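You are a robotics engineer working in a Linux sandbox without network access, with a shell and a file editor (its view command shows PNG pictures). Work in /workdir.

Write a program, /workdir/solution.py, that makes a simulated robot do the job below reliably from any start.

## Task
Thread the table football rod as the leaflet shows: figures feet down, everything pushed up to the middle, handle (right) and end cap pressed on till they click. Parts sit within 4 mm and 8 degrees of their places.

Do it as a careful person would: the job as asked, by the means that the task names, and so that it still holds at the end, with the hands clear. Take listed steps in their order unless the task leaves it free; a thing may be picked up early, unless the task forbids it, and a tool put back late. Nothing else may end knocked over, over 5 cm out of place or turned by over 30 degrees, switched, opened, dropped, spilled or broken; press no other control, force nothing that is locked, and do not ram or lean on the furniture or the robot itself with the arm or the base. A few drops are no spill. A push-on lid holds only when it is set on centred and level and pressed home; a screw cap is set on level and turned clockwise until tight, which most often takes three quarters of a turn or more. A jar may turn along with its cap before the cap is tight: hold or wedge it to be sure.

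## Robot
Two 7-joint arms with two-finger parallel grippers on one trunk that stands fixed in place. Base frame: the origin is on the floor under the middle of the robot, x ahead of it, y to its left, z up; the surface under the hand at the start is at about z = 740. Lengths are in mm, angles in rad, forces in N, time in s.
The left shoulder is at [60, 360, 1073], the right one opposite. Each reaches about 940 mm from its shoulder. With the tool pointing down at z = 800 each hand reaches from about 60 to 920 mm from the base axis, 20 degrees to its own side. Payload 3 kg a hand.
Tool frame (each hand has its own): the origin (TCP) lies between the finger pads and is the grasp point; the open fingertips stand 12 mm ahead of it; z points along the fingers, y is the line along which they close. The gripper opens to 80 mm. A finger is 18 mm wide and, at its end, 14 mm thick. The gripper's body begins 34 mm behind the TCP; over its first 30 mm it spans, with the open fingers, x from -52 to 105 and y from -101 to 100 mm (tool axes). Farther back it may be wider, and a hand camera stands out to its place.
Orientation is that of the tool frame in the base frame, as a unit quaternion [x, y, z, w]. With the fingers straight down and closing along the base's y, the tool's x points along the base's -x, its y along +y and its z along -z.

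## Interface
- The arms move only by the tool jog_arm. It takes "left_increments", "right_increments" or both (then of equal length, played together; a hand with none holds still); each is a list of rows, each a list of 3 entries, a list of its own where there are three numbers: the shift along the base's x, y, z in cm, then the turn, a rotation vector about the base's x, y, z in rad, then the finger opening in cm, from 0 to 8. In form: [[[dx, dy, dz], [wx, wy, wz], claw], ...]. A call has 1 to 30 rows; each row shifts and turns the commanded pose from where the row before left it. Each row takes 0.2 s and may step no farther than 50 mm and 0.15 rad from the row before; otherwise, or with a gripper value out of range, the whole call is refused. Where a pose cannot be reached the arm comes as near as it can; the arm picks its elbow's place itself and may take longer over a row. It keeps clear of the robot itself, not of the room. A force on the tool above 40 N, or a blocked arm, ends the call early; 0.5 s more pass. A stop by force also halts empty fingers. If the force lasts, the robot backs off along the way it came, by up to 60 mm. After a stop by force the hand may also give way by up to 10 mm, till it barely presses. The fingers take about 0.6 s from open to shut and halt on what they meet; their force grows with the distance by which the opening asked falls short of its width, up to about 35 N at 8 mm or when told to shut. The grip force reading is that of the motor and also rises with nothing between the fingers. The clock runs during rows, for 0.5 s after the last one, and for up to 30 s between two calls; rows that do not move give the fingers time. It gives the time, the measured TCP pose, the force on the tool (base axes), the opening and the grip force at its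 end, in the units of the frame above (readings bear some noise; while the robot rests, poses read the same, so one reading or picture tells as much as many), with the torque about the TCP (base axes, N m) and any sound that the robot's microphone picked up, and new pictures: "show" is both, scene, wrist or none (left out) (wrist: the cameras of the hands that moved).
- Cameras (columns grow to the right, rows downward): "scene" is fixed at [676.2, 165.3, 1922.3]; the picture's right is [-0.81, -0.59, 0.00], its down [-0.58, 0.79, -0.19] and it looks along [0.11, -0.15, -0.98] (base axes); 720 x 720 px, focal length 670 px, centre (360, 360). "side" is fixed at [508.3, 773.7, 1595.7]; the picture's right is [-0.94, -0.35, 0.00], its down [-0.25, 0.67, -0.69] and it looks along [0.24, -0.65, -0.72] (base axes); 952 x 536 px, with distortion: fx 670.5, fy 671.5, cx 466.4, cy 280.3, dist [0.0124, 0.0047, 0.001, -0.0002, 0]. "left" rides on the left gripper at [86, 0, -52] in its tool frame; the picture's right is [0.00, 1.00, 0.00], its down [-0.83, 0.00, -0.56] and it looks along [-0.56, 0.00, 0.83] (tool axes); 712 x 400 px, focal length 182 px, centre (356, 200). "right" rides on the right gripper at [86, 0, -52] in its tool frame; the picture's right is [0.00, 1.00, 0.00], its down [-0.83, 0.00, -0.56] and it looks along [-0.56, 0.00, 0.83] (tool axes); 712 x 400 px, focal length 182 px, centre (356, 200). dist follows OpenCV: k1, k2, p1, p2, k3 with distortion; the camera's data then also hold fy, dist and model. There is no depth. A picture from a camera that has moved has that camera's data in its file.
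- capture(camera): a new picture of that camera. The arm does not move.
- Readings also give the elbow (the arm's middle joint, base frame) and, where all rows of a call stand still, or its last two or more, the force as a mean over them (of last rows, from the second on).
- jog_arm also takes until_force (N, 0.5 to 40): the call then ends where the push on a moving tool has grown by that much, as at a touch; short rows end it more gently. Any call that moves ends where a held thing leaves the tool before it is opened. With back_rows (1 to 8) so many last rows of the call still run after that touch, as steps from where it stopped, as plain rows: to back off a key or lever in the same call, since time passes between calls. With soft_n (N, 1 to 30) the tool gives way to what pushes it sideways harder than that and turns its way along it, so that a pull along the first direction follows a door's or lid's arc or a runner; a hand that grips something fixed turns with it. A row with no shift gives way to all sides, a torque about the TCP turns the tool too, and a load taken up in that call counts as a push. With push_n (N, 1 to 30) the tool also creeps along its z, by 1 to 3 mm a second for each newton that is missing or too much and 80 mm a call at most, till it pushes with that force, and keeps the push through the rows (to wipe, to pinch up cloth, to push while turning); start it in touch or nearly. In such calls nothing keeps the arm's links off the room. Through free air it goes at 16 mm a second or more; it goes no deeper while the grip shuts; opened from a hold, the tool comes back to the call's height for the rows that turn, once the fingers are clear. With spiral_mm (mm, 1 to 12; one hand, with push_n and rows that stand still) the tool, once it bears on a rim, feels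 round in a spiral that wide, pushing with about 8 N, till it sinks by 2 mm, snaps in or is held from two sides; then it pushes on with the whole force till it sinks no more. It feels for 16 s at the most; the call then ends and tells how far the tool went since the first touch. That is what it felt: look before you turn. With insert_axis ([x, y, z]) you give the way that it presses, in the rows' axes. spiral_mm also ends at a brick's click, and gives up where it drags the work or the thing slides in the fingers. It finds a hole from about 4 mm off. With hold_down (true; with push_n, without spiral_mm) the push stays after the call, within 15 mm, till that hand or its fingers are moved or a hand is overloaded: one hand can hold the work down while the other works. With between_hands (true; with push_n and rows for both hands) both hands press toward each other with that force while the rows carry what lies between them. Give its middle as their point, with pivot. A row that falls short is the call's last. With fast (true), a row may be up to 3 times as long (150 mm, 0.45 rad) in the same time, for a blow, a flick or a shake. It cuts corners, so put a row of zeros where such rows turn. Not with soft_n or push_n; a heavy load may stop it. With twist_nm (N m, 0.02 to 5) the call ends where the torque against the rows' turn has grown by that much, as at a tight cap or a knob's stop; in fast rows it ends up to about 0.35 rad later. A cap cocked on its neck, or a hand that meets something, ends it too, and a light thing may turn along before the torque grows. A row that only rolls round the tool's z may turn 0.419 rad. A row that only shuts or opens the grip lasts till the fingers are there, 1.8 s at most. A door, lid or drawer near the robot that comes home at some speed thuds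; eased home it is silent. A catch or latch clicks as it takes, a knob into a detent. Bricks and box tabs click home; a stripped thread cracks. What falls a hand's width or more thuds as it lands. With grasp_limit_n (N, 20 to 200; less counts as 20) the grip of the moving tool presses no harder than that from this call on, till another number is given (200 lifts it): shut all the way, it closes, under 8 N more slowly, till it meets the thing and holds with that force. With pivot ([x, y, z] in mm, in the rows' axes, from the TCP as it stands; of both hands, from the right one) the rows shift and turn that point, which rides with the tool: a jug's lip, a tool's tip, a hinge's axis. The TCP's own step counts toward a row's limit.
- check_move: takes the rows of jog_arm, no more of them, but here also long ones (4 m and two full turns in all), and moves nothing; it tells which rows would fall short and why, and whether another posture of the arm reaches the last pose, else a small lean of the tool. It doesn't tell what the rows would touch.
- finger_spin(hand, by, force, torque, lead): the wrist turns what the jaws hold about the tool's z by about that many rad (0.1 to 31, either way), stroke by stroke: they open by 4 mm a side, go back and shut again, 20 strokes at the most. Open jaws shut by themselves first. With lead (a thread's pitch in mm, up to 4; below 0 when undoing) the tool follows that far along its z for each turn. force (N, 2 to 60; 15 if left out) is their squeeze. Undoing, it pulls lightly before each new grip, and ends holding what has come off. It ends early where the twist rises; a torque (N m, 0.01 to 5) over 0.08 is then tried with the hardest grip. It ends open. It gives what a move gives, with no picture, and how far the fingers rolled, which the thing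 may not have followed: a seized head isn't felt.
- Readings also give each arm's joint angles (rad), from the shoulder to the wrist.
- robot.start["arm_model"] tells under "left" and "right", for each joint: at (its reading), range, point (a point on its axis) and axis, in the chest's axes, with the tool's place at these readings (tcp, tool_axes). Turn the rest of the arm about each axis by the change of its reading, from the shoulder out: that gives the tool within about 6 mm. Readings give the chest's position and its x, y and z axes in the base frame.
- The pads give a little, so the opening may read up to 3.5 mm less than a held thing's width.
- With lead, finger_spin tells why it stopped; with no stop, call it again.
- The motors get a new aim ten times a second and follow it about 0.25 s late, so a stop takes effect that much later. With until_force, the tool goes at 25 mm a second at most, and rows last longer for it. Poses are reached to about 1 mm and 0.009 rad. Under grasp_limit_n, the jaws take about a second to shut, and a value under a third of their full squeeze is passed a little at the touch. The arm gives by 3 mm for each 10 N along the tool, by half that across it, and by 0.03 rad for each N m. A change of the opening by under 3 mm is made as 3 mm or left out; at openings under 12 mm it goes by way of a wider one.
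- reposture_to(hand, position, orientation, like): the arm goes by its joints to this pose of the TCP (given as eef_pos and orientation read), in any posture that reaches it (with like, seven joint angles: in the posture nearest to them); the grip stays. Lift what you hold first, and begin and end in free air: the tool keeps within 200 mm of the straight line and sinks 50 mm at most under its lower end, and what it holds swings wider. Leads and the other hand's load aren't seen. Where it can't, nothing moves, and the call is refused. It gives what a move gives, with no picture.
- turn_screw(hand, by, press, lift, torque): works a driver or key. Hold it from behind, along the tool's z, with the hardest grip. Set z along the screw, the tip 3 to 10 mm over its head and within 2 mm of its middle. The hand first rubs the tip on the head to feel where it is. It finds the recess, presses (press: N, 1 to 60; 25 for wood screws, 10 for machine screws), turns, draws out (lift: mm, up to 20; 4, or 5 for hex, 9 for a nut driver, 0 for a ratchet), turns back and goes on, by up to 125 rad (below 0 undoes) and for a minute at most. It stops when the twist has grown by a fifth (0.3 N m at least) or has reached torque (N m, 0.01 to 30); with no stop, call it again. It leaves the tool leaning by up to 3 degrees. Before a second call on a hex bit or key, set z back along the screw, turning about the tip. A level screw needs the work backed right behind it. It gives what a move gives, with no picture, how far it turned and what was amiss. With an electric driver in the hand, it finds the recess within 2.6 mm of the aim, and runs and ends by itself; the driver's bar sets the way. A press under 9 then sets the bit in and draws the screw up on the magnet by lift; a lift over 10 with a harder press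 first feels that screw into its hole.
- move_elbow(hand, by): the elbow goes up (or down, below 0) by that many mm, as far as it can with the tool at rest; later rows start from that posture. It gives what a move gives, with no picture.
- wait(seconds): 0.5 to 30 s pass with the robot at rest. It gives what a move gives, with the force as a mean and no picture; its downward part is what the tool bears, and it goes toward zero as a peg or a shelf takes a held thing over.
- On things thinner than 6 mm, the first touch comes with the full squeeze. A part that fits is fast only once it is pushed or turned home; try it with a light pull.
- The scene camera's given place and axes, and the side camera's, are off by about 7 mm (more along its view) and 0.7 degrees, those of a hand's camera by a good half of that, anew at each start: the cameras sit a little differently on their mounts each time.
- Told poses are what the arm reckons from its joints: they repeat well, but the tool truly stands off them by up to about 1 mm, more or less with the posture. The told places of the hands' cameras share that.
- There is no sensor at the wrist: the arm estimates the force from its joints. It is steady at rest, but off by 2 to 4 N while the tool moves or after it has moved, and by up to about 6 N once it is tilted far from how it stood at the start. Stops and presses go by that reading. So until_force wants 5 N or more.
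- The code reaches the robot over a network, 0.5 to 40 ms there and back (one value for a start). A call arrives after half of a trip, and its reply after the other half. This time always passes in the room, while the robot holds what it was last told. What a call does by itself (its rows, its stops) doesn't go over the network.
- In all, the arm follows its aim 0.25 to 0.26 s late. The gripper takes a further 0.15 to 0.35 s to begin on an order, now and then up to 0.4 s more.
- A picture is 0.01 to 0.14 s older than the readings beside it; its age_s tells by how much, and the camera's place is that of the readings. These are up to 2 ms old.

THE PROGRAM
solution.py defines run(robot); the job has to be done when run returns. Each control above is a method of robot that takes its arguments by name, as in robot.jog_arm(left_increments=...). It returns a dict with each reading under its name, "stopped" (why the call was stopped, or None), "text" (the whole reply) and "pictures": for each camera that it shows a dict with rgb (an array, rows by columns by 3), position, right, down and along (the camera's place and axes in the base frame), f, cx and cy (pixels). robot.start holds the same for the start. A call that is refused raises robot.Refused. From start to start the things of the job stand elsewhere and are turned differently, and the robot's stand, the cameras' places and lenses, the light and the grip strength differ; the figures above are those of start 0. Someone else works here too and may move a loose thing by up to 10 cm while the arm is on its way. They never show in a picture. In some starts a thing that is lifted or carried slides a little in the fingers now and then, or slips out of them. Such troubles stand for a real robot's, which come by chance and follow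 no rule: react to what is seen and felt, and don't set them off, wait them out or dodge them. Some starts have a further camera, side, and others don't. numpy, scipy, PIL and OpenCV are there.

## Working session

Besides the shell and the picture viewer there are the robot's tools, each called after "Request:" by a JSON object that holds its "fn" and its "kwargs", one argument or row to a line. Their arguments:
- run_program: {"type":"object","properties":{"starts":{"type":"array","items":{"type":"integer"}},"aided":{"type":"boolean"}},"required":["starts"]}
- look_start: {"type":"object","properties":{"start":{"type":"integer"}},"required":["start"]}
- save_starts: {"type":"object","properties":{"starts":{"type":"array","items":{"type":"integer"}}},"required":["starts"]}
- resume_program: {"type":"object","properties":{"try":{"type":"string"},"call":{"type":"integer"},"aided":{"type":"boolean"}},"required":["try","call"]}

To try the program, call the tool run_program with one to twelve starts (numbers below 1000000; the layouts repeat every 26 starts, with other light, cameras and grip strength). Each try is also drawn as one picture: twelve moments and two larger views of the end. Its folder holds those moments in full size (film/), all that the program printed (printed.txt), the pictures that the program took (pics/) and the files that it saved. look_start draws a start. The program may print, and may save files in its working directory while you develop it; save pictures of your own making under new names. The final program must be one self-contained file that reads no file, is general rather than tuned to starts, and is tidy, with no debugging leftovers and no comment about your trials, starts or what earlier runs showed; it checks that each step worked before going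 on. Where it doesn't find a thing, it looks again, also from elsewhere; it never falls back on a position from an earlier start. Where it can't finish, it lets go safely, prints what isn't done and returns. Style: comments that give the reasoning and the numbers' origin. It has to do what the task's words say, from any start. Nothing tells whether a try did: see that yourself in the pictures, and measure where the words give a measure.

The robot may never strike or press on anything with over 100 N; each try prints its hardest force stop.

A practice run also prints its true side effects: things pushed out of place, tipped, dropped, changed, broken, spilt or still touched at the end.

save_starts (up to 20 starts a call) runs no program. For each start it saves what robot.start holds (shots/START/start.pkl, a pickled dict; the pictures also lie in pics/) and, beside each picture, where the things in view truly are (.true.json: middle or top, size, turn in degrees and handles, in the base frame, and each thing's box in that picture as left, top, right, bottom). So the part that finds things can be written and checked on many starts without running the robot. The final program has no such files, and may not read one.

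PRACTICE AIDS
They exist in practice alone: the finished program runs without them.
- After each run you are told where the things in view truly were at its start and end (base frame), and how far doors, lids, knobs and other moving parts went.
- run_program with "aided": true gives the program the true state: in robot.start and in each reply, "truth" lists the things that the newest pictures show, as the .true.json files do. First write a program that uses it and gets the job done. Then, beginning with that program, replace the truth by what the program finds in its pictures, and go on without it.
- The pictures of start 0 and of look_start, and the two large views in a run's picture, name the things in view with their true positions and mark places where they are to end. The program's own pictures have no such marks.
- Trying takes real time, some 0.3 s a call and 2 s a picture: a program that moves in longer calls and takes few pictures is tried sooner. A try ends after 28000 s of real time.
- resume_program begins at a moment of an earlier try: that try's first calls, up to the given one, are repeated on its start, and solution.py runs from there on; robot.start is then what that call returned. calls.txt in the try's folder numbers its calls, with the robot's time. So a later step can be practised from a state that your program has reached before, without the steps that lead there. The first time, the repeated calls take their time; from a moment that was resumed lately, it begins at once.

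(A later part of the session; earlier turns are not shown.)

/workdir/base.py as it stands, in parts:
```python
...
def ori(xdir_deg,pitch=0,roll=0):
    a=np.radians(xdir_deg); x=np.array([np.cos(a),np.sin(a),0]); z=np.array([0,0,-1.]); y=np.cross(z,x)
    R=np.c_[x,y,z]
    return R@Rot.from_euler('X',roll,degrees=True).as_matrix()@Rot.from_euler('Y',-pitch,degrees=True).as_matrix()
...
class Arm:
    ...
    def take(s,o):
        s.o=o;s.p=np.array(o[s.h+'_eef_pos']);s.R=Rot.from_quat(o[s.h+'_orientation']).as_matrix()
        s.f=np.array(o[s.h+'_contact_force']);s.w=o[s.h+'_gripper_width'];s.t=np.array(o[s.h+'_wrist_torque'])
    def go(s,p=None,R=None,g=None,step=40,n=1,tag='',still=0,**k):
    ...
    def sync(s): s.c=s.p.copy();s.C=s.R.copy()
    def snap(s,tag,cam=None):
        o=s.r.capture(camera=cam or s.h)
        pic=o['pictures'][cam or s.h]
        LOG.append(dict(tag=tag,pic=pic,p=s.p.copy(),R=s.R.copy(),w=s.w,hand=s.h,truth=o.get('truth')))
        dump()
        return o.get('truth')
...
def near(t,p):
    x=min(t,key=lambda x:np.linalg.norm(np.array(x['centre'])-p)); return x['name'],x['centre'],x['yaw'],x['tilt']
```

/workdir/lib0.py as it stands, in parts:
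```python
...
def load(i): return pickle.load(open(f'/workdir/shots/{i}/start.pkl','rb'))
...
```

View /workdir/v/b.png

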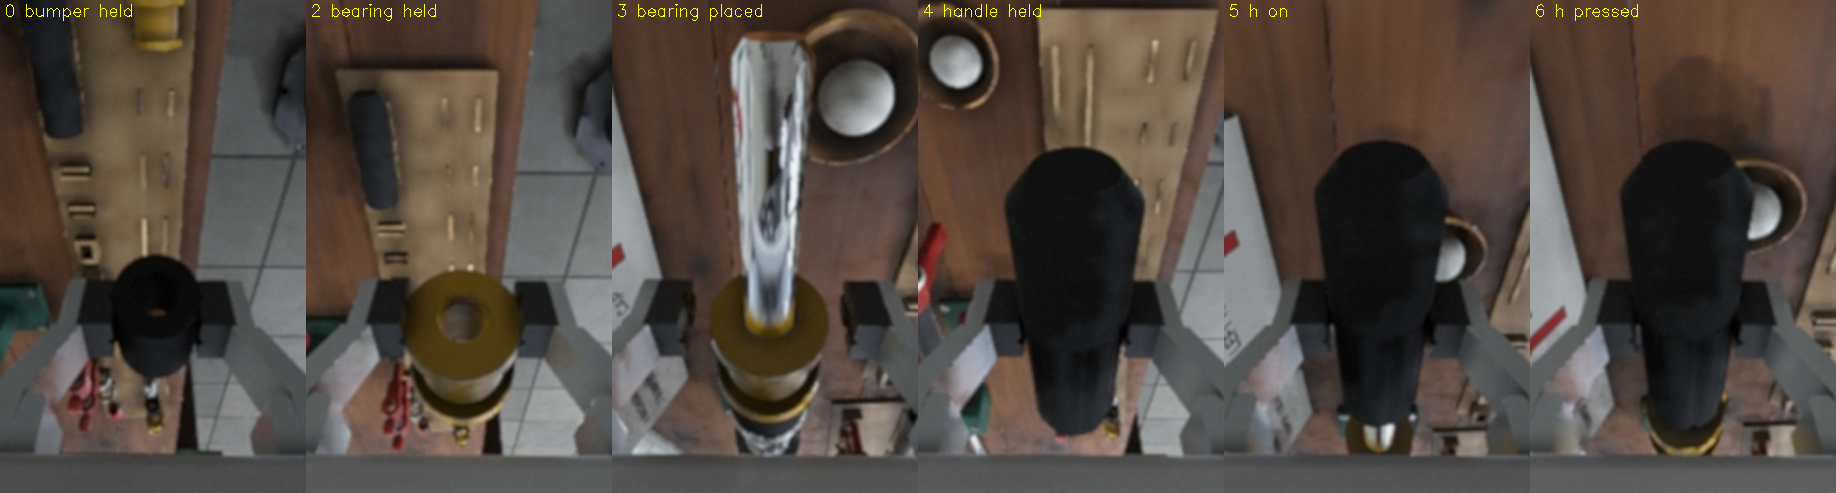

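View /workdir/runs/010_start3/film.png

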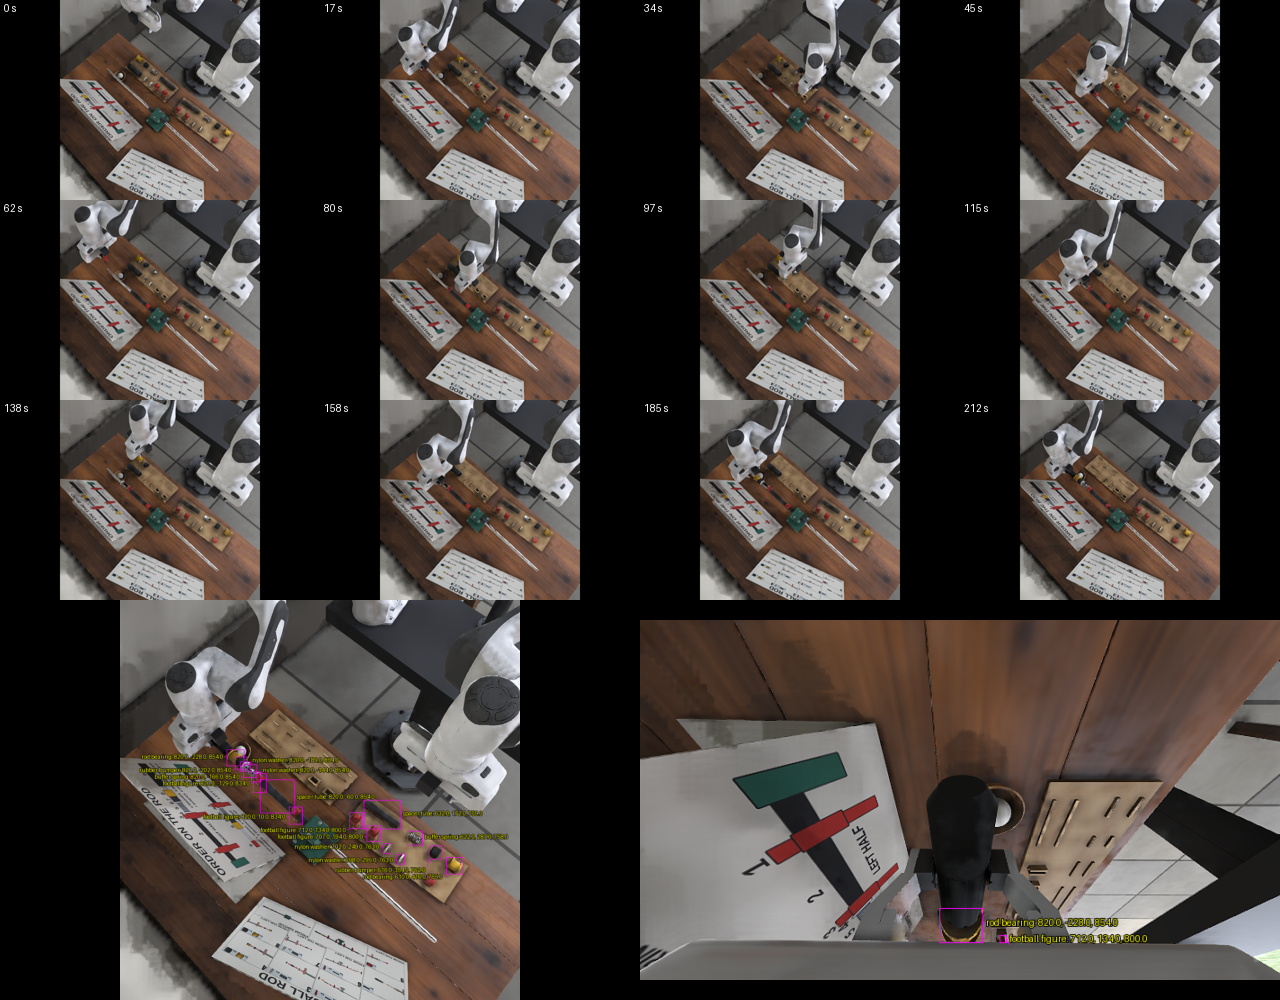

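```bash
cd /workdir && ls && cat base.py && cat e4.py && cat e6.py && cat lib0.py && cat mont.py crop.py kin.py
```

```text
base.py
boards.pkl
crop.py
e1.py
e2.py
e3.py
e4.py
e5.py
e6.py
kin.py
lib0.py
mont.py
pics
runs
shots
solution.py
start0
v
import numpy as np, pickle
from scipy.spatial.transform import Rotation as Rot
np.set_printoptions(precision=1,suppress=True,linewidth=200)
def ori(xdir_deg,pitch=0,roll=0):
    a=np.radians(xdir_deg); x=np.array([np.cos(a),np.sin(a),0]); z=np.array([0,0,-1.]); y=np.cross(z,x)
    R=np.c_[x,y,z]
    return R@Rot.from_euler('X',roll,degrees=True).as_matrix()@Rot.from_euler('Y',-pitch,degrees=True).as_matrix()
LOG=[]
STD={'time','left_eef_pos','left_orientation','left_contact_force','left_wrist_torque','left_gripper_width','left_grip_force','left_joint angles','left_elbow','right_eef_pos','right_orientation','right_contact_force','right_wrist_torque','right_gripper_width','right_grip_force','right_joint angles','right_elbow','chest position','chest axes','truth','pictures','text','stopped','left_mean force','right_mean force'}
class Arm:
    def __init__(s,robot,h):
        s.r=robot;s.h=h;s.take(robot.start);s.g=s.w;s.c=s.p.copy();s.C=s.R.copy()
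    def take(s,o):
        s.o=o;s.p=np.array(o[s.h+'_eef_pos']);s.R=Rot.from_quat(o[s.h+'_orientation']).as_matrix()
        s.f=np.array(o[s.h+'_contact_force']);s.w=o[s.h+'_gripper_width'];s.t=np.array(o[s.h+'_wrist_torque'])
    def go(s,p=None,R=None,g=None,step=40,n=1,tag='',still=0,**k):
        p=s.c if p is None else np.array(p,float);R=s.C if R is None else R
        if g is not None: s.g=g
        d=p-s.c;w=Rot.from_matrix(R@s.C.T).as_rotvec();G=float(np.clip(s.g/10,0,8))
        n=int(max(n,np.ceil(np.linalg.norm(d)/step),np.ceil(np.linalg.norm(w)/.13)))
        if n+still>30:
            m=(n+1)//2; o=s.go(s.c+d*m/n,Rot.from_rotvec(w*m/n).as_matrix()@s.C,step=step,**k)
            return o if o['stopped'] else s.go(p,R,step=step,tag=tag,still=still,**k)
        o=s.r.jog_arm(**{s.h+'_increments':[[list(d/n/10),list(w/n),G]]*n+[[[0,0,0],[0,0,0],G]]*still},**k);s.take(o)
        if not o['stopped']: s.c=p.copy();s.C=R
        elif "row's line" in o['stopped'] and d@d>0:
            u=(s.p-s.c)@d/(d@d);s.c=s.c+u*d;s.C=Rot.from_rotvec(w*u).as_matrix()@s.C
        else: s.c=s.p.copy();s.C=s.R.copy()
        if tag or o['stopped']:
            ex=[l for l in o['text'].split('\n') if l.split(':')[0] not in STD and 'joints allow' not in l]
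            print(f"{tag} t={o['time']:.1f} c={s.c} p={s.p} f={s.f} tq={np.round(s.t*100)} w={s.w} gf={o[s.h+'_grip_force']}",[e[:75] for e in ex])
        return o
    def sync(s): s.c=s.p.copy();s.C=s.R.copy()
    def snap(s,tag,cam=None):
        o=s.r.capture(camera=cam or s.h)
        pic=o['pictures'][cam or s.h]
        LOG.append(dict(tag=tag,pic=pic,p=s.p.copy(),R=s.R.copy(),w=s.w,hand=s.h,truth=o.get('truth')))
        dump()
        return o.get('truth')
def dump(): pickle.dump(LOG,open('log.pkl','wb'))
def near(t,p):
    x=min(t,key=lambda x:np.linalg.norm(np.array(x['centre'])-p)); return x['name'],x['centre'],x['yaw'],x['tilt']
def run(robot):
    a=Arm(robot,'right')
    t=robot.start['truth'];P=np.array([x['centre'] for x in t[:8]])
    ax=(P[5]-P[0])+(P[7]-P[1]);ax[2]=0;ax/=np.linalg.norm(ax);n=np.array([-ax[1],ax[0],0]);o=P[0]*[1,1,0]
    yaw=np.degrees(np.arctan2(ax[1],ax[0]))
    parts=[('fig',0,0,820,12,24,26),('tube',10,-76,758.5,23,116,21),('fig',60,0,820,12,24,26),('washer',115,0,763.5,2.5,5,31),('spring',160,-76,758.5,20,40,21),('washer',162,0,763.5,2.5,5,31),('bumper',230,-76,762.5,13,22,29),('bearing',302,-76,765.5,27,30,35),('handle',260,0,764.5,53,108,33)]
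    a.go([700,-200,1000],ori(yaw))
    y=22
    for i,(name,s,nn,z,lead,L,D) in enumerate(parts):
        c=o+s*ax+nn*n;up=4 if name=='fig' else 766.5-z
        a.go(c+[0,0,920],ori(yaw),g=D+16)
        a.go(c+[0,0,z+up+30],step=30); a.go(c+[0,0,z+up],step=10,until_force=8,still=1)
        a.go(g=0,n=3,tag=name+' grip'); up=a.p[2]-z
        a.go(c+[0,0,z+up+20],step=10); a.go(c+[0,0,950]); tr=a.snap(name+' held'); print(near(tr,a.p))
        R=ori(-90,0,20 if name=='tube' else 0);off=-R[:,2]*up
        a.go(np.array([790,-335-lead,950]),R); a.go(np.array([820,-335-lead,855])+off,step=25,still=2)
        o_=a.go(np.array([820,-300-lead,855])+off,step=4,until_force=8,tag='thread')
        if o_['stopped']: return
        if name=='handle':
            a.snap('h on')
            for k in range(5):
                o_=a.go(a.c+[0,10,0],step=2,until_force=20,tag='press')
                if o_['stopped']: break
            a.snap('h pressed')
            break
        end=y-lead if i else -90
        a.go(np.array([820,min(end-10,-120),855])+off,step=20,tag='slide')
        if i: a.go(np.array([820,end+5,855])+off,step=5,until_force=8,tag=f'home {end}')
        y-=L
        a.go(g=D+14,n=3); tr=a.snap(name+' placed'); print(near(tr,a.p))
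        a.go(a.c-R[:,2]*70)
def run(robot):
    a=Arm(robot,'right')
    o=np.array([691.1,14,0]);ax=np.array([0.002,-1,0]);n=np.array([1,0.002,0]);yaw=-90
    parts=[('bumper',230,-76,762.5,13,22,29),('bearing',302,-76,765.5,27,30,35),('handle',260,0,764.5,53,108,33)]
    y=-192
    for i,(name,s,nn,z,lead,L,D) in enumerate(parts):
        c=o+s*ax+nn*n;up=4 if name=='fig' else 766.5-z
        a.go(c+[0,0,920],ori(yaw),g=D+16)
        a.go(c+[0,0,z+up+30],step=30); a.go(c+[0,0,z+up],step=10,until_force=8,still=1)
        a.go(g=27 if name=='bumper' else 0,n=3,tag=name+' grip'); up=a.p[2]-z
        a.go(c+[0,0,z+up+20],step=10); a.go(c+[0,0,950],tag='up'); tr=a.snap(name+' held'); print(near(tr,a.p))
        R=ori(-90,0,20 if name=='tube' else 0);off=-R[:,2]*up
        a.go(np.array([790,-335-lead,950]),R); a.go(np.array([820,-335-lead,855])+off,step=25,still=2,tag='pre')
        o_=a.go(np.array([820,-300-lead,855])+off,step=4,until_force=15,tag='thread')
        if o_['stopped']: a.snap('stuck');return
        if name=='handle':
            a.snap('h on')
            for k in range(7):
                o_=a.go(a.c+[0,8,0],step=2,until_force=25,tag='press',still=2)
                if o_['stopped']: break
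            a.snap('h pressed')
            break
        end=y-lead
        a.go(np.array([820,min(end-10,-120),855])+off,step=5,until_force=15,tag='slide')
        a.go(np.array([820,end+5,855])+off,step=5,until_force=8,tag=f'home {end}')
        y-=L
        a.go(g=D+14,n=3); tr=a.snap(name+' placed'); print(near(tr,a.p))
        a.go(a.c-R[:,2]*70)
import pickle, numpy as np, cv2, json
def load(i): return pickle.load(open(f'/workdir/shots/{i}/start.pkl','rb'))
def proj(p,X):
    X=np.asarray(X,float)-p['position']
    x=X@p['right'];y=X@p['down'];z=X@p['along']
    u=x/z;v=y/z
    if 'dist' in p:
        k1,k2,p1,p2,k3=p['dist'];r2=u*u+v*v;g=1+k1*r2+k2*r2**2+k3*r2**3
        u,v=u*g+2*p1*u*v+p2*(r2+2*u*u),v*g+p1*(r2+2*v*v)+2*p2*u*v
    return np.stack([p['cx']+p['f']*u,p['cy']+p.get('fy',p['f'])*v],-1)
def ortho(p,z,x0,x1,y0,y1,s=1.):
    xs=np.arange(x1,x0,-1/s);ys=np.arange(y1,y0,-1/s)
    X,Y=np.meshgrid(xs,ys,indexing='ij')
    uv=proj(p,np.stack([X,Y,np.full_like(X,z)],-1)).astype(np.float32)
    return cv2.remap(p['rgb'],uv[...,0]-.5,uv[...,1]-.5,cv2.INTER_CUBIC)
import sys,pickle,cv2,numpy as np
def mont(ims,tags,cols,out,s=1.):
    h=max(i.shape[0] for i in ims);w=max(i.shape[1] for i in ims);T=[]
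    for im,t in zip(ims,tags):
        c=np.zeros((h,w,3),np.uint8);c[:im.shape[0],:im.shape[1]]=im
        c=cv2.resize(c,None,fx=s,fy=s,interpolation=cv2.INTER_CUBIC if s>1 else cv2.INTER_AREA)
        cv2.putText(c,str(t),(4,16),0,.55,(255,255,0),1);T.append(c)
    while len(T)%cols:T.append(T[0]*0)
    cv2.imwrite(out,np.vstack([np.hstack(T[i:i+cols]) for i in range(0,len(T),cols)])[...,::-1])
if __name__=='__main__':
    L=pickle.load(open(sys.argv[1]+'/log.pkl','rb'))
    idx=eval(sys.argv[2]) if len(sys.argv)>2 else range(len(L))
    mont([L[i]['pic']['rgb'] for i in idx],[f"{i} {L[i]['tag']}" for i in idx],int(sys.argv[3]) if len(sys.argv)>3 else 2,'/workdir/v/a.png',float(sys.argv[4]) if len(sys.argv)>4 else 1.)
import sys,pickle,cv2
from mont import mont
L=pickle.load(open(sys.argv[1]+'/log.pkl','rb'))
idx=eval(sys.argv[2]);x0,y0,x1,y1=eval(sys.argv[3])
mont([L[i]['pic']['rgb'][y0:y1,x0:x1] for i in idx],[f"{i} {L[i]['tag']}" for i in idx],int(sys.argv[4]),'/workdir/v/a.png',float(sys.argv[5]))
import numpy as np, pickle
from scipy.spatial.transform import Rotation as Rot
from scipy.optimize import least_squares
d=pickle.load(open('/workdir/shots/0/start.pkl','rb'))
M=d['arm_model']; CH=np.array([0,0,1073.])
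def fk(h,q,allp=False):
    m=M[h]; R=np.eye(3); t=np.zeros(3); pts=[];axs=[]
    for i in range(7):
        a=np.array(m['axis'][i]);a=a/np.linalg.norm(a);p=np.array(m['point'][i])
        pts.append(R@p+t+CH);axs.append(R@a)
        Ri=Rot.from_rotvec(a*(q[i]-m['at'][i])).as_matrix()
        t=R@(p-Ri@p)+t;R=R@Ri
    P=R@np.array(m['tcp'])+t+CH; Rt=R@np.array(m['tool_axes']).T
    return (P,Rt,np.array(pts),np.array(axs)) if allp else (P,Rt)
def ik(h,P,R,q0=None,w=0.02):
    m=M[h]; lo,hi=np.array(m['range']).T
    q0=np.array(m['at']) if q0 is None else np.clip(q0,lo+1e-3,hi-1e-3)
    def f(q):
        p,r=fk(h,q)
        return np.r_[p-P,200*Rot.from_matrix(r@R.T).as_rotvec(),w*(q-q0)*10]
    s=least_squares(f,q0,bounds=(lo,hi))
    return s.x,np.linalg.norm(s.fun[:3]),np.linalg.norm(s.fun[3:6])/200
def ori(xdir_deg,pitch=0,roll=0):
    """tool x along azimuth; pitch>0 swings fingers towards -tool x ; roll about tool x"""
    a=np.radians(xdir_deg); x=np.array([np.cos(a),np.sin(a),0]); z=np.array([0,0,-1.]); y=np.cross(z,x)
    R=np.c_[x,y,z]
    return R@Rot.from_euler('X',roll,degrees=True).as_matrix()@Rot.from_euler('Y',-pitch,degrees=True).as_matrix()
```

View /workdir/start0/pics/000_scene.png

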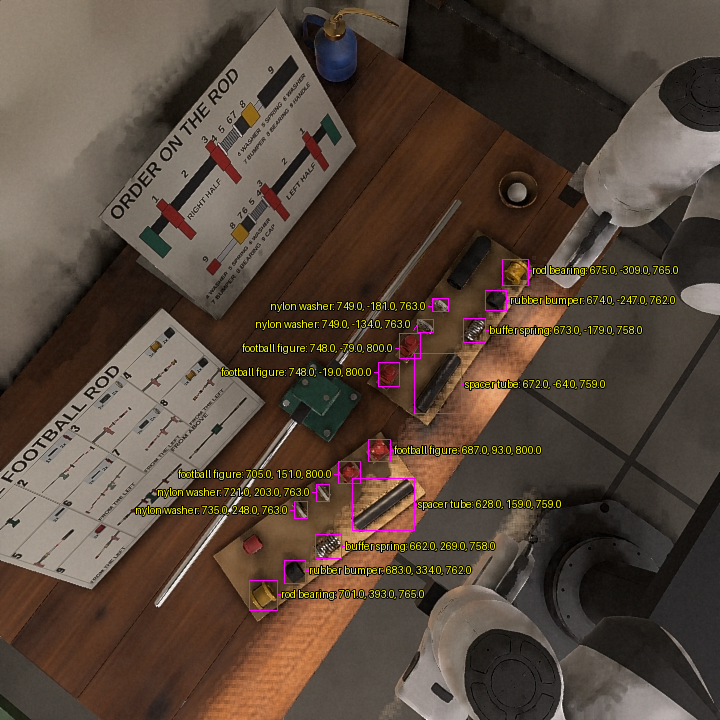

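```bash
cd /workdir && python3 -c "
import pickle
for r in ['004_start0','005_start0','006_start1','008_start3','009_start3','010_start3']:
    L=pickle.load(open('runs/'+r+'/log.pkl','rb'));print(r,[(i,l['tag'],l['p'].round().tolist()) for i,l in enumerate(L)])
" | cut -c1-1100; ls runs/010_start3 runs/010_start3/film; cat runs/010_start3/printed.txt | cut -c1-220
```

```text
004_start0 [(0, 'hi', [639.0, -300.0, 1000.0]), (1, 'figs', [700.0, -100.0, 900.0]), (2, 'mid', [690.0, -200.0, 881.0]), (3, 'low', [680.0, -250.0, 829.0]), (4, 'low2', [679.0, -329.0, 831.0]), (5, 'tip0', [813.0, -360.0, 920.0]), (6, 'tip1', [812.0, -360.0, 874.0]), (7, 'tip2', [812.0, -360.0, 875.0]), (8, 'tip3', [812.0, -360.0, 875.0]), (9, 'other', [519.0, 150.0, 999.0]), (10, 'side', [700.0, -101.0, 1000.0])]
005_start0 [(0, 'gripped', [820.0, -281.0, 867.0]), (1, 'b0', [620.0, -200.0, 756.0]), (2, 'b1', [649.0, -200.0, 756.0]), (3, 'pads', [519.0, 150.0, 1000.0])]
006_start1 [(0, 'above', [690.0, 42.0, 901.0]), (1, 'around', [690.0, 41.0, 824.0]), (2, 'held', [690.0, 42.0, 824.0]), (3, 'lifted', [690.0, 42.0, 931.0]), (4, 'pre', [820.0, -338.0, 858.0]), (5, 'look', [680.0, -100.0, 1000.0]), (6, 'on', [820.0, -300.0, 859.0])]
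008_start3 [(0, 'board', [654.0, -186.0, 790.0]), (1, 'washer', [691.0, -148.0, 790.0]), (2, 'spring', [616.0, -146.0, 790.0]), (3, 'bumper', [615.0, -214.0, 790.0]), (4, 'bearing', [615.0, -276.0, 790.0]), (5, 'bearing waist', [615.0, -276.0, 790.0]), (6, 'handle', [691.0, -246.0, 790.0]), (7, 'side', [631.0, -135.0, 840.0]), (8, 'side', [632.0, -245.0, 841.0]), (9, 'board', [657.0, 330.0, 790.0]), (10, 'cap', [689.0, 395.0, 790.0]), (11, 'side', [639.0, 279.0, 840.0]), (12, 'side', [629.0, 388.0, 840.0])]
009_start3 [(0, 'fig held', [691.0, 14.0, 950.0]), (1, 'fig placed', [820.0, -120.0, 859.0]), (2, 'tube held', [615.0, 3.0, 950.0]), (3, 'tube placed', [817.0, -24.0, 864.0]), (4, 'fig held', [691.0, -46.0, 950.0]), (5, 'fig placed', [820.0, -129.0, 859.0]), (6, 'washer held', [691.0, -101.0, 951.0]), (7, 'washer placed', [820.0, -143.0, 858.0]), (8, 'spring held', [614.0, -146.0, 950.0]), (9, 'spring placed', [820.0, -165.0, 864.0]), (10, 'washer held', [690.0, -148.0, 950.0]), (11, 'washer placed', [820.0, -188.0, 858.0]), (12, 'bumper held', [615.0, -216.0, 950.0])]
010_start3 [(0, 'bumper held', [615.0, -217.0, 950.0]), (1, 'bumper placed', [820.0, -204.0, 861.0]), (2, 'bearing held', [616.0, -289.0, 950.0]), (3, 'bearing placed', [820.0, -241.0, 857.0]), (4, 'handle held', [692.0, -246.0, 950.0]), (5, 'h on', [820.0, -354.0, 861.0]), (6, 'h pressed', [820.0, -312.0, 862.0])]
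runs/010_start3:
calls.txt
film
film.png
log.pkl
pics
printed.txt
solution.py

runs/010_start3/film:
00_0s.png
01_17s.png
02_34s.png
03_45s.png
04_62s.png
05_80s.png
06_97s.png
07_115s.png
08_138s.png
09_158s.png
10_185s.png
11_212s.png
bumper grip t=144.0 c=[ 615.7 -216.   767.7] p=[ 615.7 -216.   767.7] f=[ 1.5  0.6 -0.2] tq=[  5.  17. -14.] w=26.7 gf=37.9 ['stopped in row 3 (right hand): the held thing left the tool; the commanded ']
up t=146.6 c=[ 615.6 -216.2  950. ] p=[ 615.3 -216.8  950.1] f=[ 0.3  0.  -1.6] tq=[ 21.  16. -21.] w=25.0 gf=32.1 []
('rubber bumper', [615.0, -215.0, 945.0], -90.0, 1)
pre t=150.1 c=[ 820.  -348.   860.2] p=[ 820.1 -348.4  860.8] f=[ 0.1 -0.5 -1.5] tq=[  6.   3. -11.] w=25.0 gf=31.6 []
thread t=153.1 c=[ 820.  -313.   860.2] p=[ 820.1 -312.8  860.8] f=[ 0.8 -0.1 -0.1] tq=[ 11.   7. -15.] w=28.7 gf=8.7 []
slide t=157.6 c=[ 820.  -215.   860.2] p=[ 820.5 -214.8  860.8] f=[ 0.3 -1.3 -1.1] tq=[  8.  12. -33.] w=28.9 gf=9.3 []
home -205 t=158.7 c=[ 820.  -200.   860.2] p=[ 820.4 -203.4  860.9] f=[ 1.2 -6.8  0. ] tq=[ 15.  23. -15.] w=28.9 gf=8.2 []
('rubber bumper', [820.0, -202.0, 855.0], -90.0, 1)
bearing grip t=169.8 c=[ 615.7 -288.2  766.5] p=[ 616.5 -288.9  767.2] f=[ 0.9 -1.3 -0.2] tq=[30. 15. -6.] w=34.1 gf=40.1 []
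up t=172.4 c=[ 615.7 -288.2  950. ] p=[ 616.2 -288.7  949.9] f=[ 0.4 -0.9 -1.2] tq=[ 11.  14. -23.] w=34.1 gf=40.9 []
('rod bearing', [616.0, -276.0, 948.0], -89.0, 0)
pre t=175.7 c=[ 820.  -362.   856.7] p=[ 820.8 -362.2  857.5] f=[ 0.6 -0.4 -0.6] tq=[ 13.  12. -10.] w=34.1 gf=40.6 []
thread t=178.0 c=[ 820.  -327.   856.7] p=[ 821.1 -327.6  857. ] f=[-1.4 -2.4 -1.2] tq=[ 25.   5. -16.] w=34.1 gf=41.0 []
slide t=181.7 c=[ 820.  -251.   856.7] p=[ 820.3 -250.5  857.2] f=[ 0.4 -1.4 -2.4] tq=[ 18.  19. -16.] w=34.1 gf=40.3 []
home -241 t=183.2 c=[ 820.  -241.   856.7] p=[ 820.4 -241.   857.1] f=[ 0.9 -2.3 -0.9] tq=[ 12.   8. -33.] w=34.1 gf=40.7 ['stopped in row 3 (right hand): the force on the tool changed by as much as ']
('rod bearing', [820.0, -228.0, 854.0], -90.0, 1)
handle grip t=191.7 c=[ 691.6 -246.   766.5] p=[ 692.6 -245.7  767.5] f=[ 1.9 -0.1 -0.1] tq=[ 17.  19. -11.] w=30.6 gf=41.5 []
up t=194.3 c=[ 691.6 -246.   950. ] p=[ 692.3 -245.9  950.5] f=[ 0.7 -0.4 -2.3] tq=[ 4. 14. -6.] w=30.6 gf=41.0 []
('rod bearing', [820.0, -228.0, 854.0], -90.0, 1)
pre t=197.8 c=[ 820. -388.  858.] p=[ 820.7 -387.4  858.7] f=[ 0.9 -0.9 -1.1] tq=[17. 12. -7.] w=30.6 gf=40.4 []
thread t=200.1 c=[ 820. -353.  858.] p=[ 820.5 -353.9  861.2] f=[-1.9 -5.5  3.3] tq=[55.  1. -7.] w=30.6 gf=40.5 []
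press t=201.8 c=[ 820. -345.  858.] p=[ 820.7 -345.4  861.1] f=[-0.9 -3.6  3.2] tq=[26. 13. -5.] w=30.6 gf=40.6 []
press t=203.5 c=[ 820. -337.  858.] p=[ 820.6 -338.4  861.4] f=[-3.7 -6.3  3.1] tq=[17. 11.  5.] w=30.6 gf=39.9 []
press t=205.2 c=[ 820. -329.  858.] p=[ 820.6 -330.3  861.4] f=[-1.6 -4.   3.3] tq=[25. -1. -3.] w=30.6 gf=40.8 []
press t=207.0 c=[ 820. -321.  858.] p=[ 820.6 -322.4  861.7] f=[-4.7 -5.9  5.5] tq=[ 26.  14. -24.] w=30.6 gf=40.5 []
press t=208.7 c=[ 820. -313.  858.] p=[ 820.4 -314.   861.6] f=[-2.3 -5.4  4.9] tq=[ 20.   3. -25.] w=30.6 gf=40.9 []
press t=210.4 c=[ 820. -305.  858.] p=[ 820.3 -313.4  861.7] f=[ -4.1 -16.    5.9] tq=[ 14.   4. -23.] w=30.6 gf=40.8 []
press t=212.1 c=[ 820. -297.  858.] p=[ 820.3 -312.3  862.1] f=[ -7.8 -27.9   7.2] tq=[23. 13. 10.] w=30.6 gf=40.4 ['heard: snap']
```

```bash
cd /workdir && python3 mont.py runs/008_start3 '[0,7,8,9,11,12]' 2 1.0 && cp v/a.png v/b.png && python3 mont.py runs/010_start3 '[0,2,4,5]' 2 1.0
```

```text
(no output)
```

View /workdir/v/b.png

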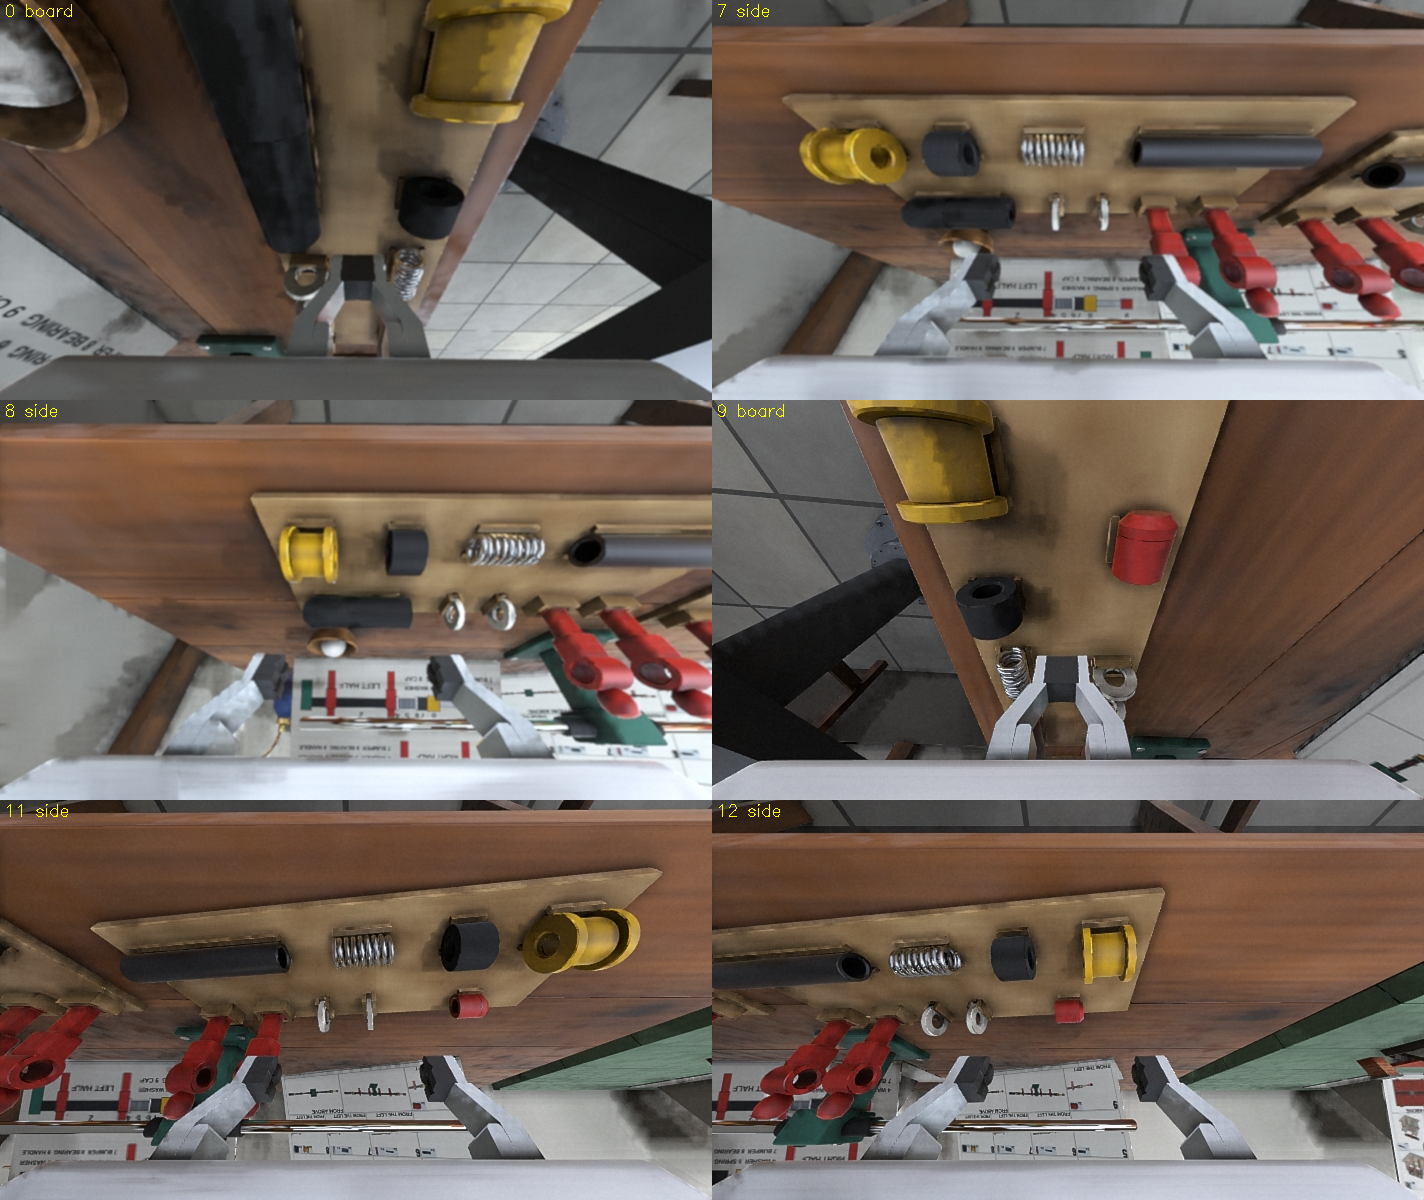

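View /workdir/v/a.png

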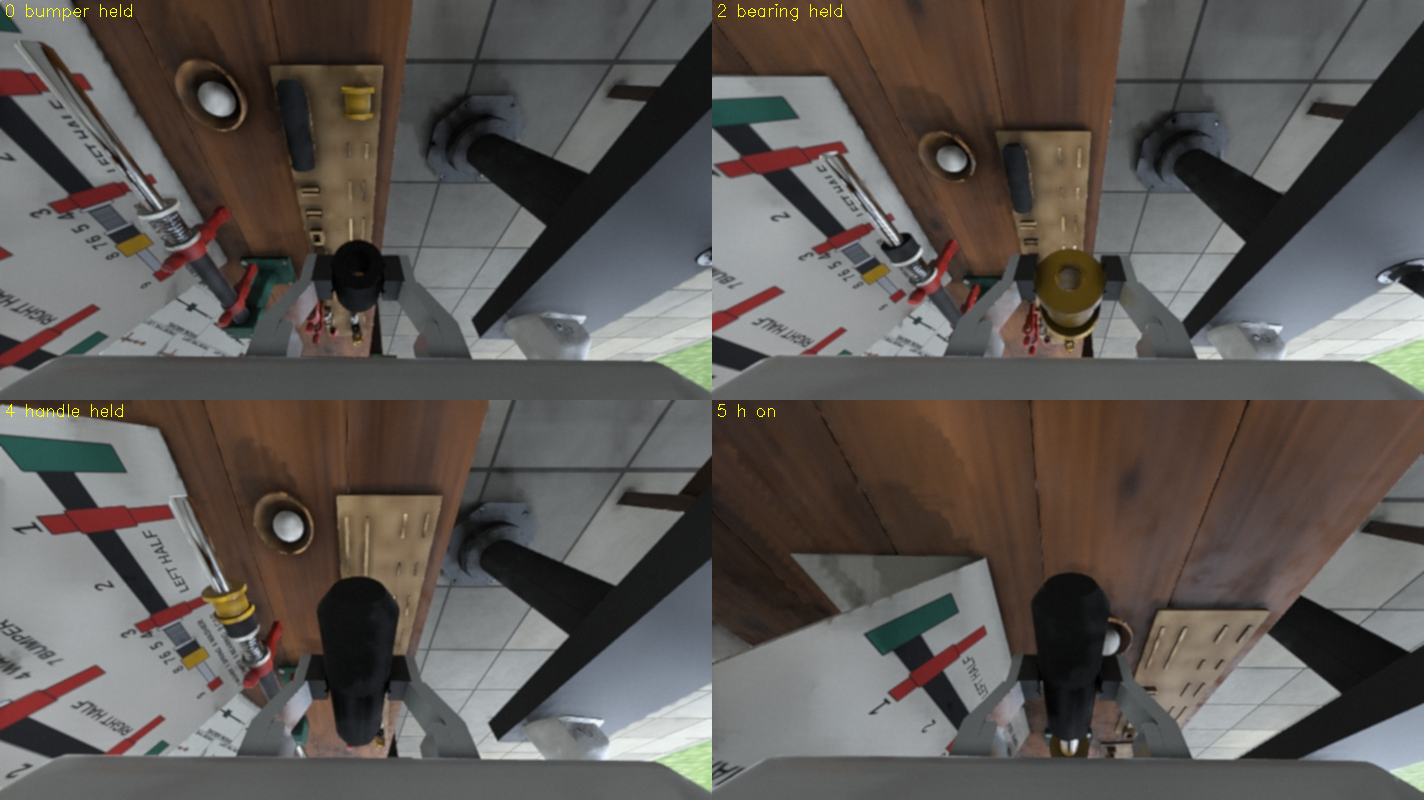

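```bash
cd /workdir && cat > e7.py <<'EOF'
def frame(t,k):
    P=np.array([x['centre'] for x in t[8*k:8*k+8]])
    ax=(P[5]-P[0])+(P[7]-P[1]);ax[2]=0;ax/=np.linalg.norm(ax);n=np.array([-ax[1],ax[0],0])*(1 if k==0 else -1);o=P[0]*[1,1,0]
    return o,ax,n
def run(robot):
    a=Arm(robot,'right')
    t=robot.start['truth'];o,ax,n=frame(t,0);print(len(t),o,ax*100,n*100)
    yaw=np.degrees(np.arctan2(-n[1],-n[0]))
    c=o+160*ax-80*n
    a.go(c+[0,0,900],ori(yaw),g=63); a.go(c+[0,0,790],step=30); a.snap('above')
    a.go(c+[0,0,755],step=4,until_force=6,tag='touch')
    for F in (8,16):
        rows=[[list(-n*.5),[0,0,0],6.3]]*8
        r=robot.jog_arm(right_increments=rows,push_n=F);a.take(r);a.sync();print(F,a.p,a.f,r['stopped'])
        tr=a.snap('dragged'); print(near(tr,a.p),near(tr,o+[0,0,800]))
    a.go(a.c+[0,0,100])
    tr=a.snap('after','scene');print([x['centre'] for x in tr[:8]])
EOF
cat base.py e7.py > solution.py; python3 -c "
import pickle,numpy as np
B=pickle.load(open('boards.pkl','rb'))
for i in range(26):
    s=''
    for k in (0,1):
        o,a,n=[np.array(v) for v in B[i,k]]
        s+=f' | o={o[0]:.0f},{o[1]:.0f} yaw={np.degrees(np.arcsin(a[0])):.0f} far={(o+a*290)[0]:.0f} near={(o-76*n)[0]:.0f},{(o-76*n+290*a)[0]:.0f}'
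    print(i,s)
"
```

```text
0  | o=748,-19 yaw=1 far=751 near=672,675 | o=687,93 yaw=17 far=773 near=614,701
1  | o=690,42 yaw=3 far=707 near=614,631 | o=685,180 yaw=2 far=694 near=609,618
2  | o=723,-6 yaw=16 far=803 near=650,730 | o=701,193 yaw=19 far=795 near=629,723
3  | o=691,14 yaw=0 far=692 near=615,616 | o=712,134 yaw=-5 far=686 near=636,611
4  | o=705,-12 yaw=1 far=709 near=629,633 | o=723,205 yaw=6 far=754 near=647,679
5  | o=722,-2 yaw=-3 far=707 near=646,631 | o=683,91 yaw=2 far=695 near=607,619
6  | o=775,-17 yaw=-9 far=730 near=700,655 | o=712,131 yaw=15 far=785 near=638,711
7  | o=699,39 yaw=1 far=705 near=623,629 | o=691,120 yaw=12 far=754 near=617,679
8  | o=706,33 yaw=6 far=737 near=630,661 | o=707,134 yaw=-3 far=693 near=631,617
9  | o=700,29 yaw=20 far=800 near=629,729 | o=757,187 yaw=-11 far=701 near=682,627
10  | o=723,10 yaw=-2 far=711 near=647,635 | o=695,214 yaw=13 far=762 near=621,688
11  | o=767,-17 yaw=-14 far=695 near=693,621 | o=705,111 yaw=4 far=724 near=629,648
12  | o=713,83 yaw=0 far=715 near=637,639 | o=740,228 yaw=-9 far=693 near=665,618
13  | o=770,-19 yaw=2 far=781 near=694,705 | o=725,228 yaw=4 far=744 near=649,668
14  | o=700,88 yaw=20 far=798 near=628,727 | o=763,225 yaw=-9 far=718 near=688,643
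15  | o=712,30 yaw=5 far=738 near=636,662 | o=797,227 yaw=-18 far=705 near=725,633
16  | o=717,-6 yaw=2 far=728 near=641,652 | o=726,180 yaw=8 far=768 near=651,693
17  | o=700,69 yaw=4 far=721 near=624,646 | o=710,146 yaw=0 far=711 near=634,635
18  | o=701,25 yaw=-2 far=689 near=625,613 | o=692,108 yaw=23 far=804 near=622,734
19  | o=708,-13 yaw=-1 far=701 near=632,625 | o=737,208 yaw=11 far=794 near=662,719
20  | o=725,42 yaw=1 far=732 near=649,656 | o=779,235 yaw=0 far=781 near=703,705
21  | o=687,44 yaw=4 far=705 near=611,629 | o=708,201 yaw=18 far=798 near=636,726
22  | o=684,5 yaw=4 far=702 near=608,626 | o=789,215 yaw=-14 far=718 near=715,644
23  | o=700,46 yaw=-2 far=689 near=624,613 | o=711,204 yaw=20 far=812 near=640,741
24  | o=723,46 yaw=1 far=727 near=647,651 | o=758,186 yaw=5 far=784 near=682,709
25  | o=731,22 yaw=18 far=821 near=659,749 | o=780,221 yaw=1 far=784 near=704,708
```

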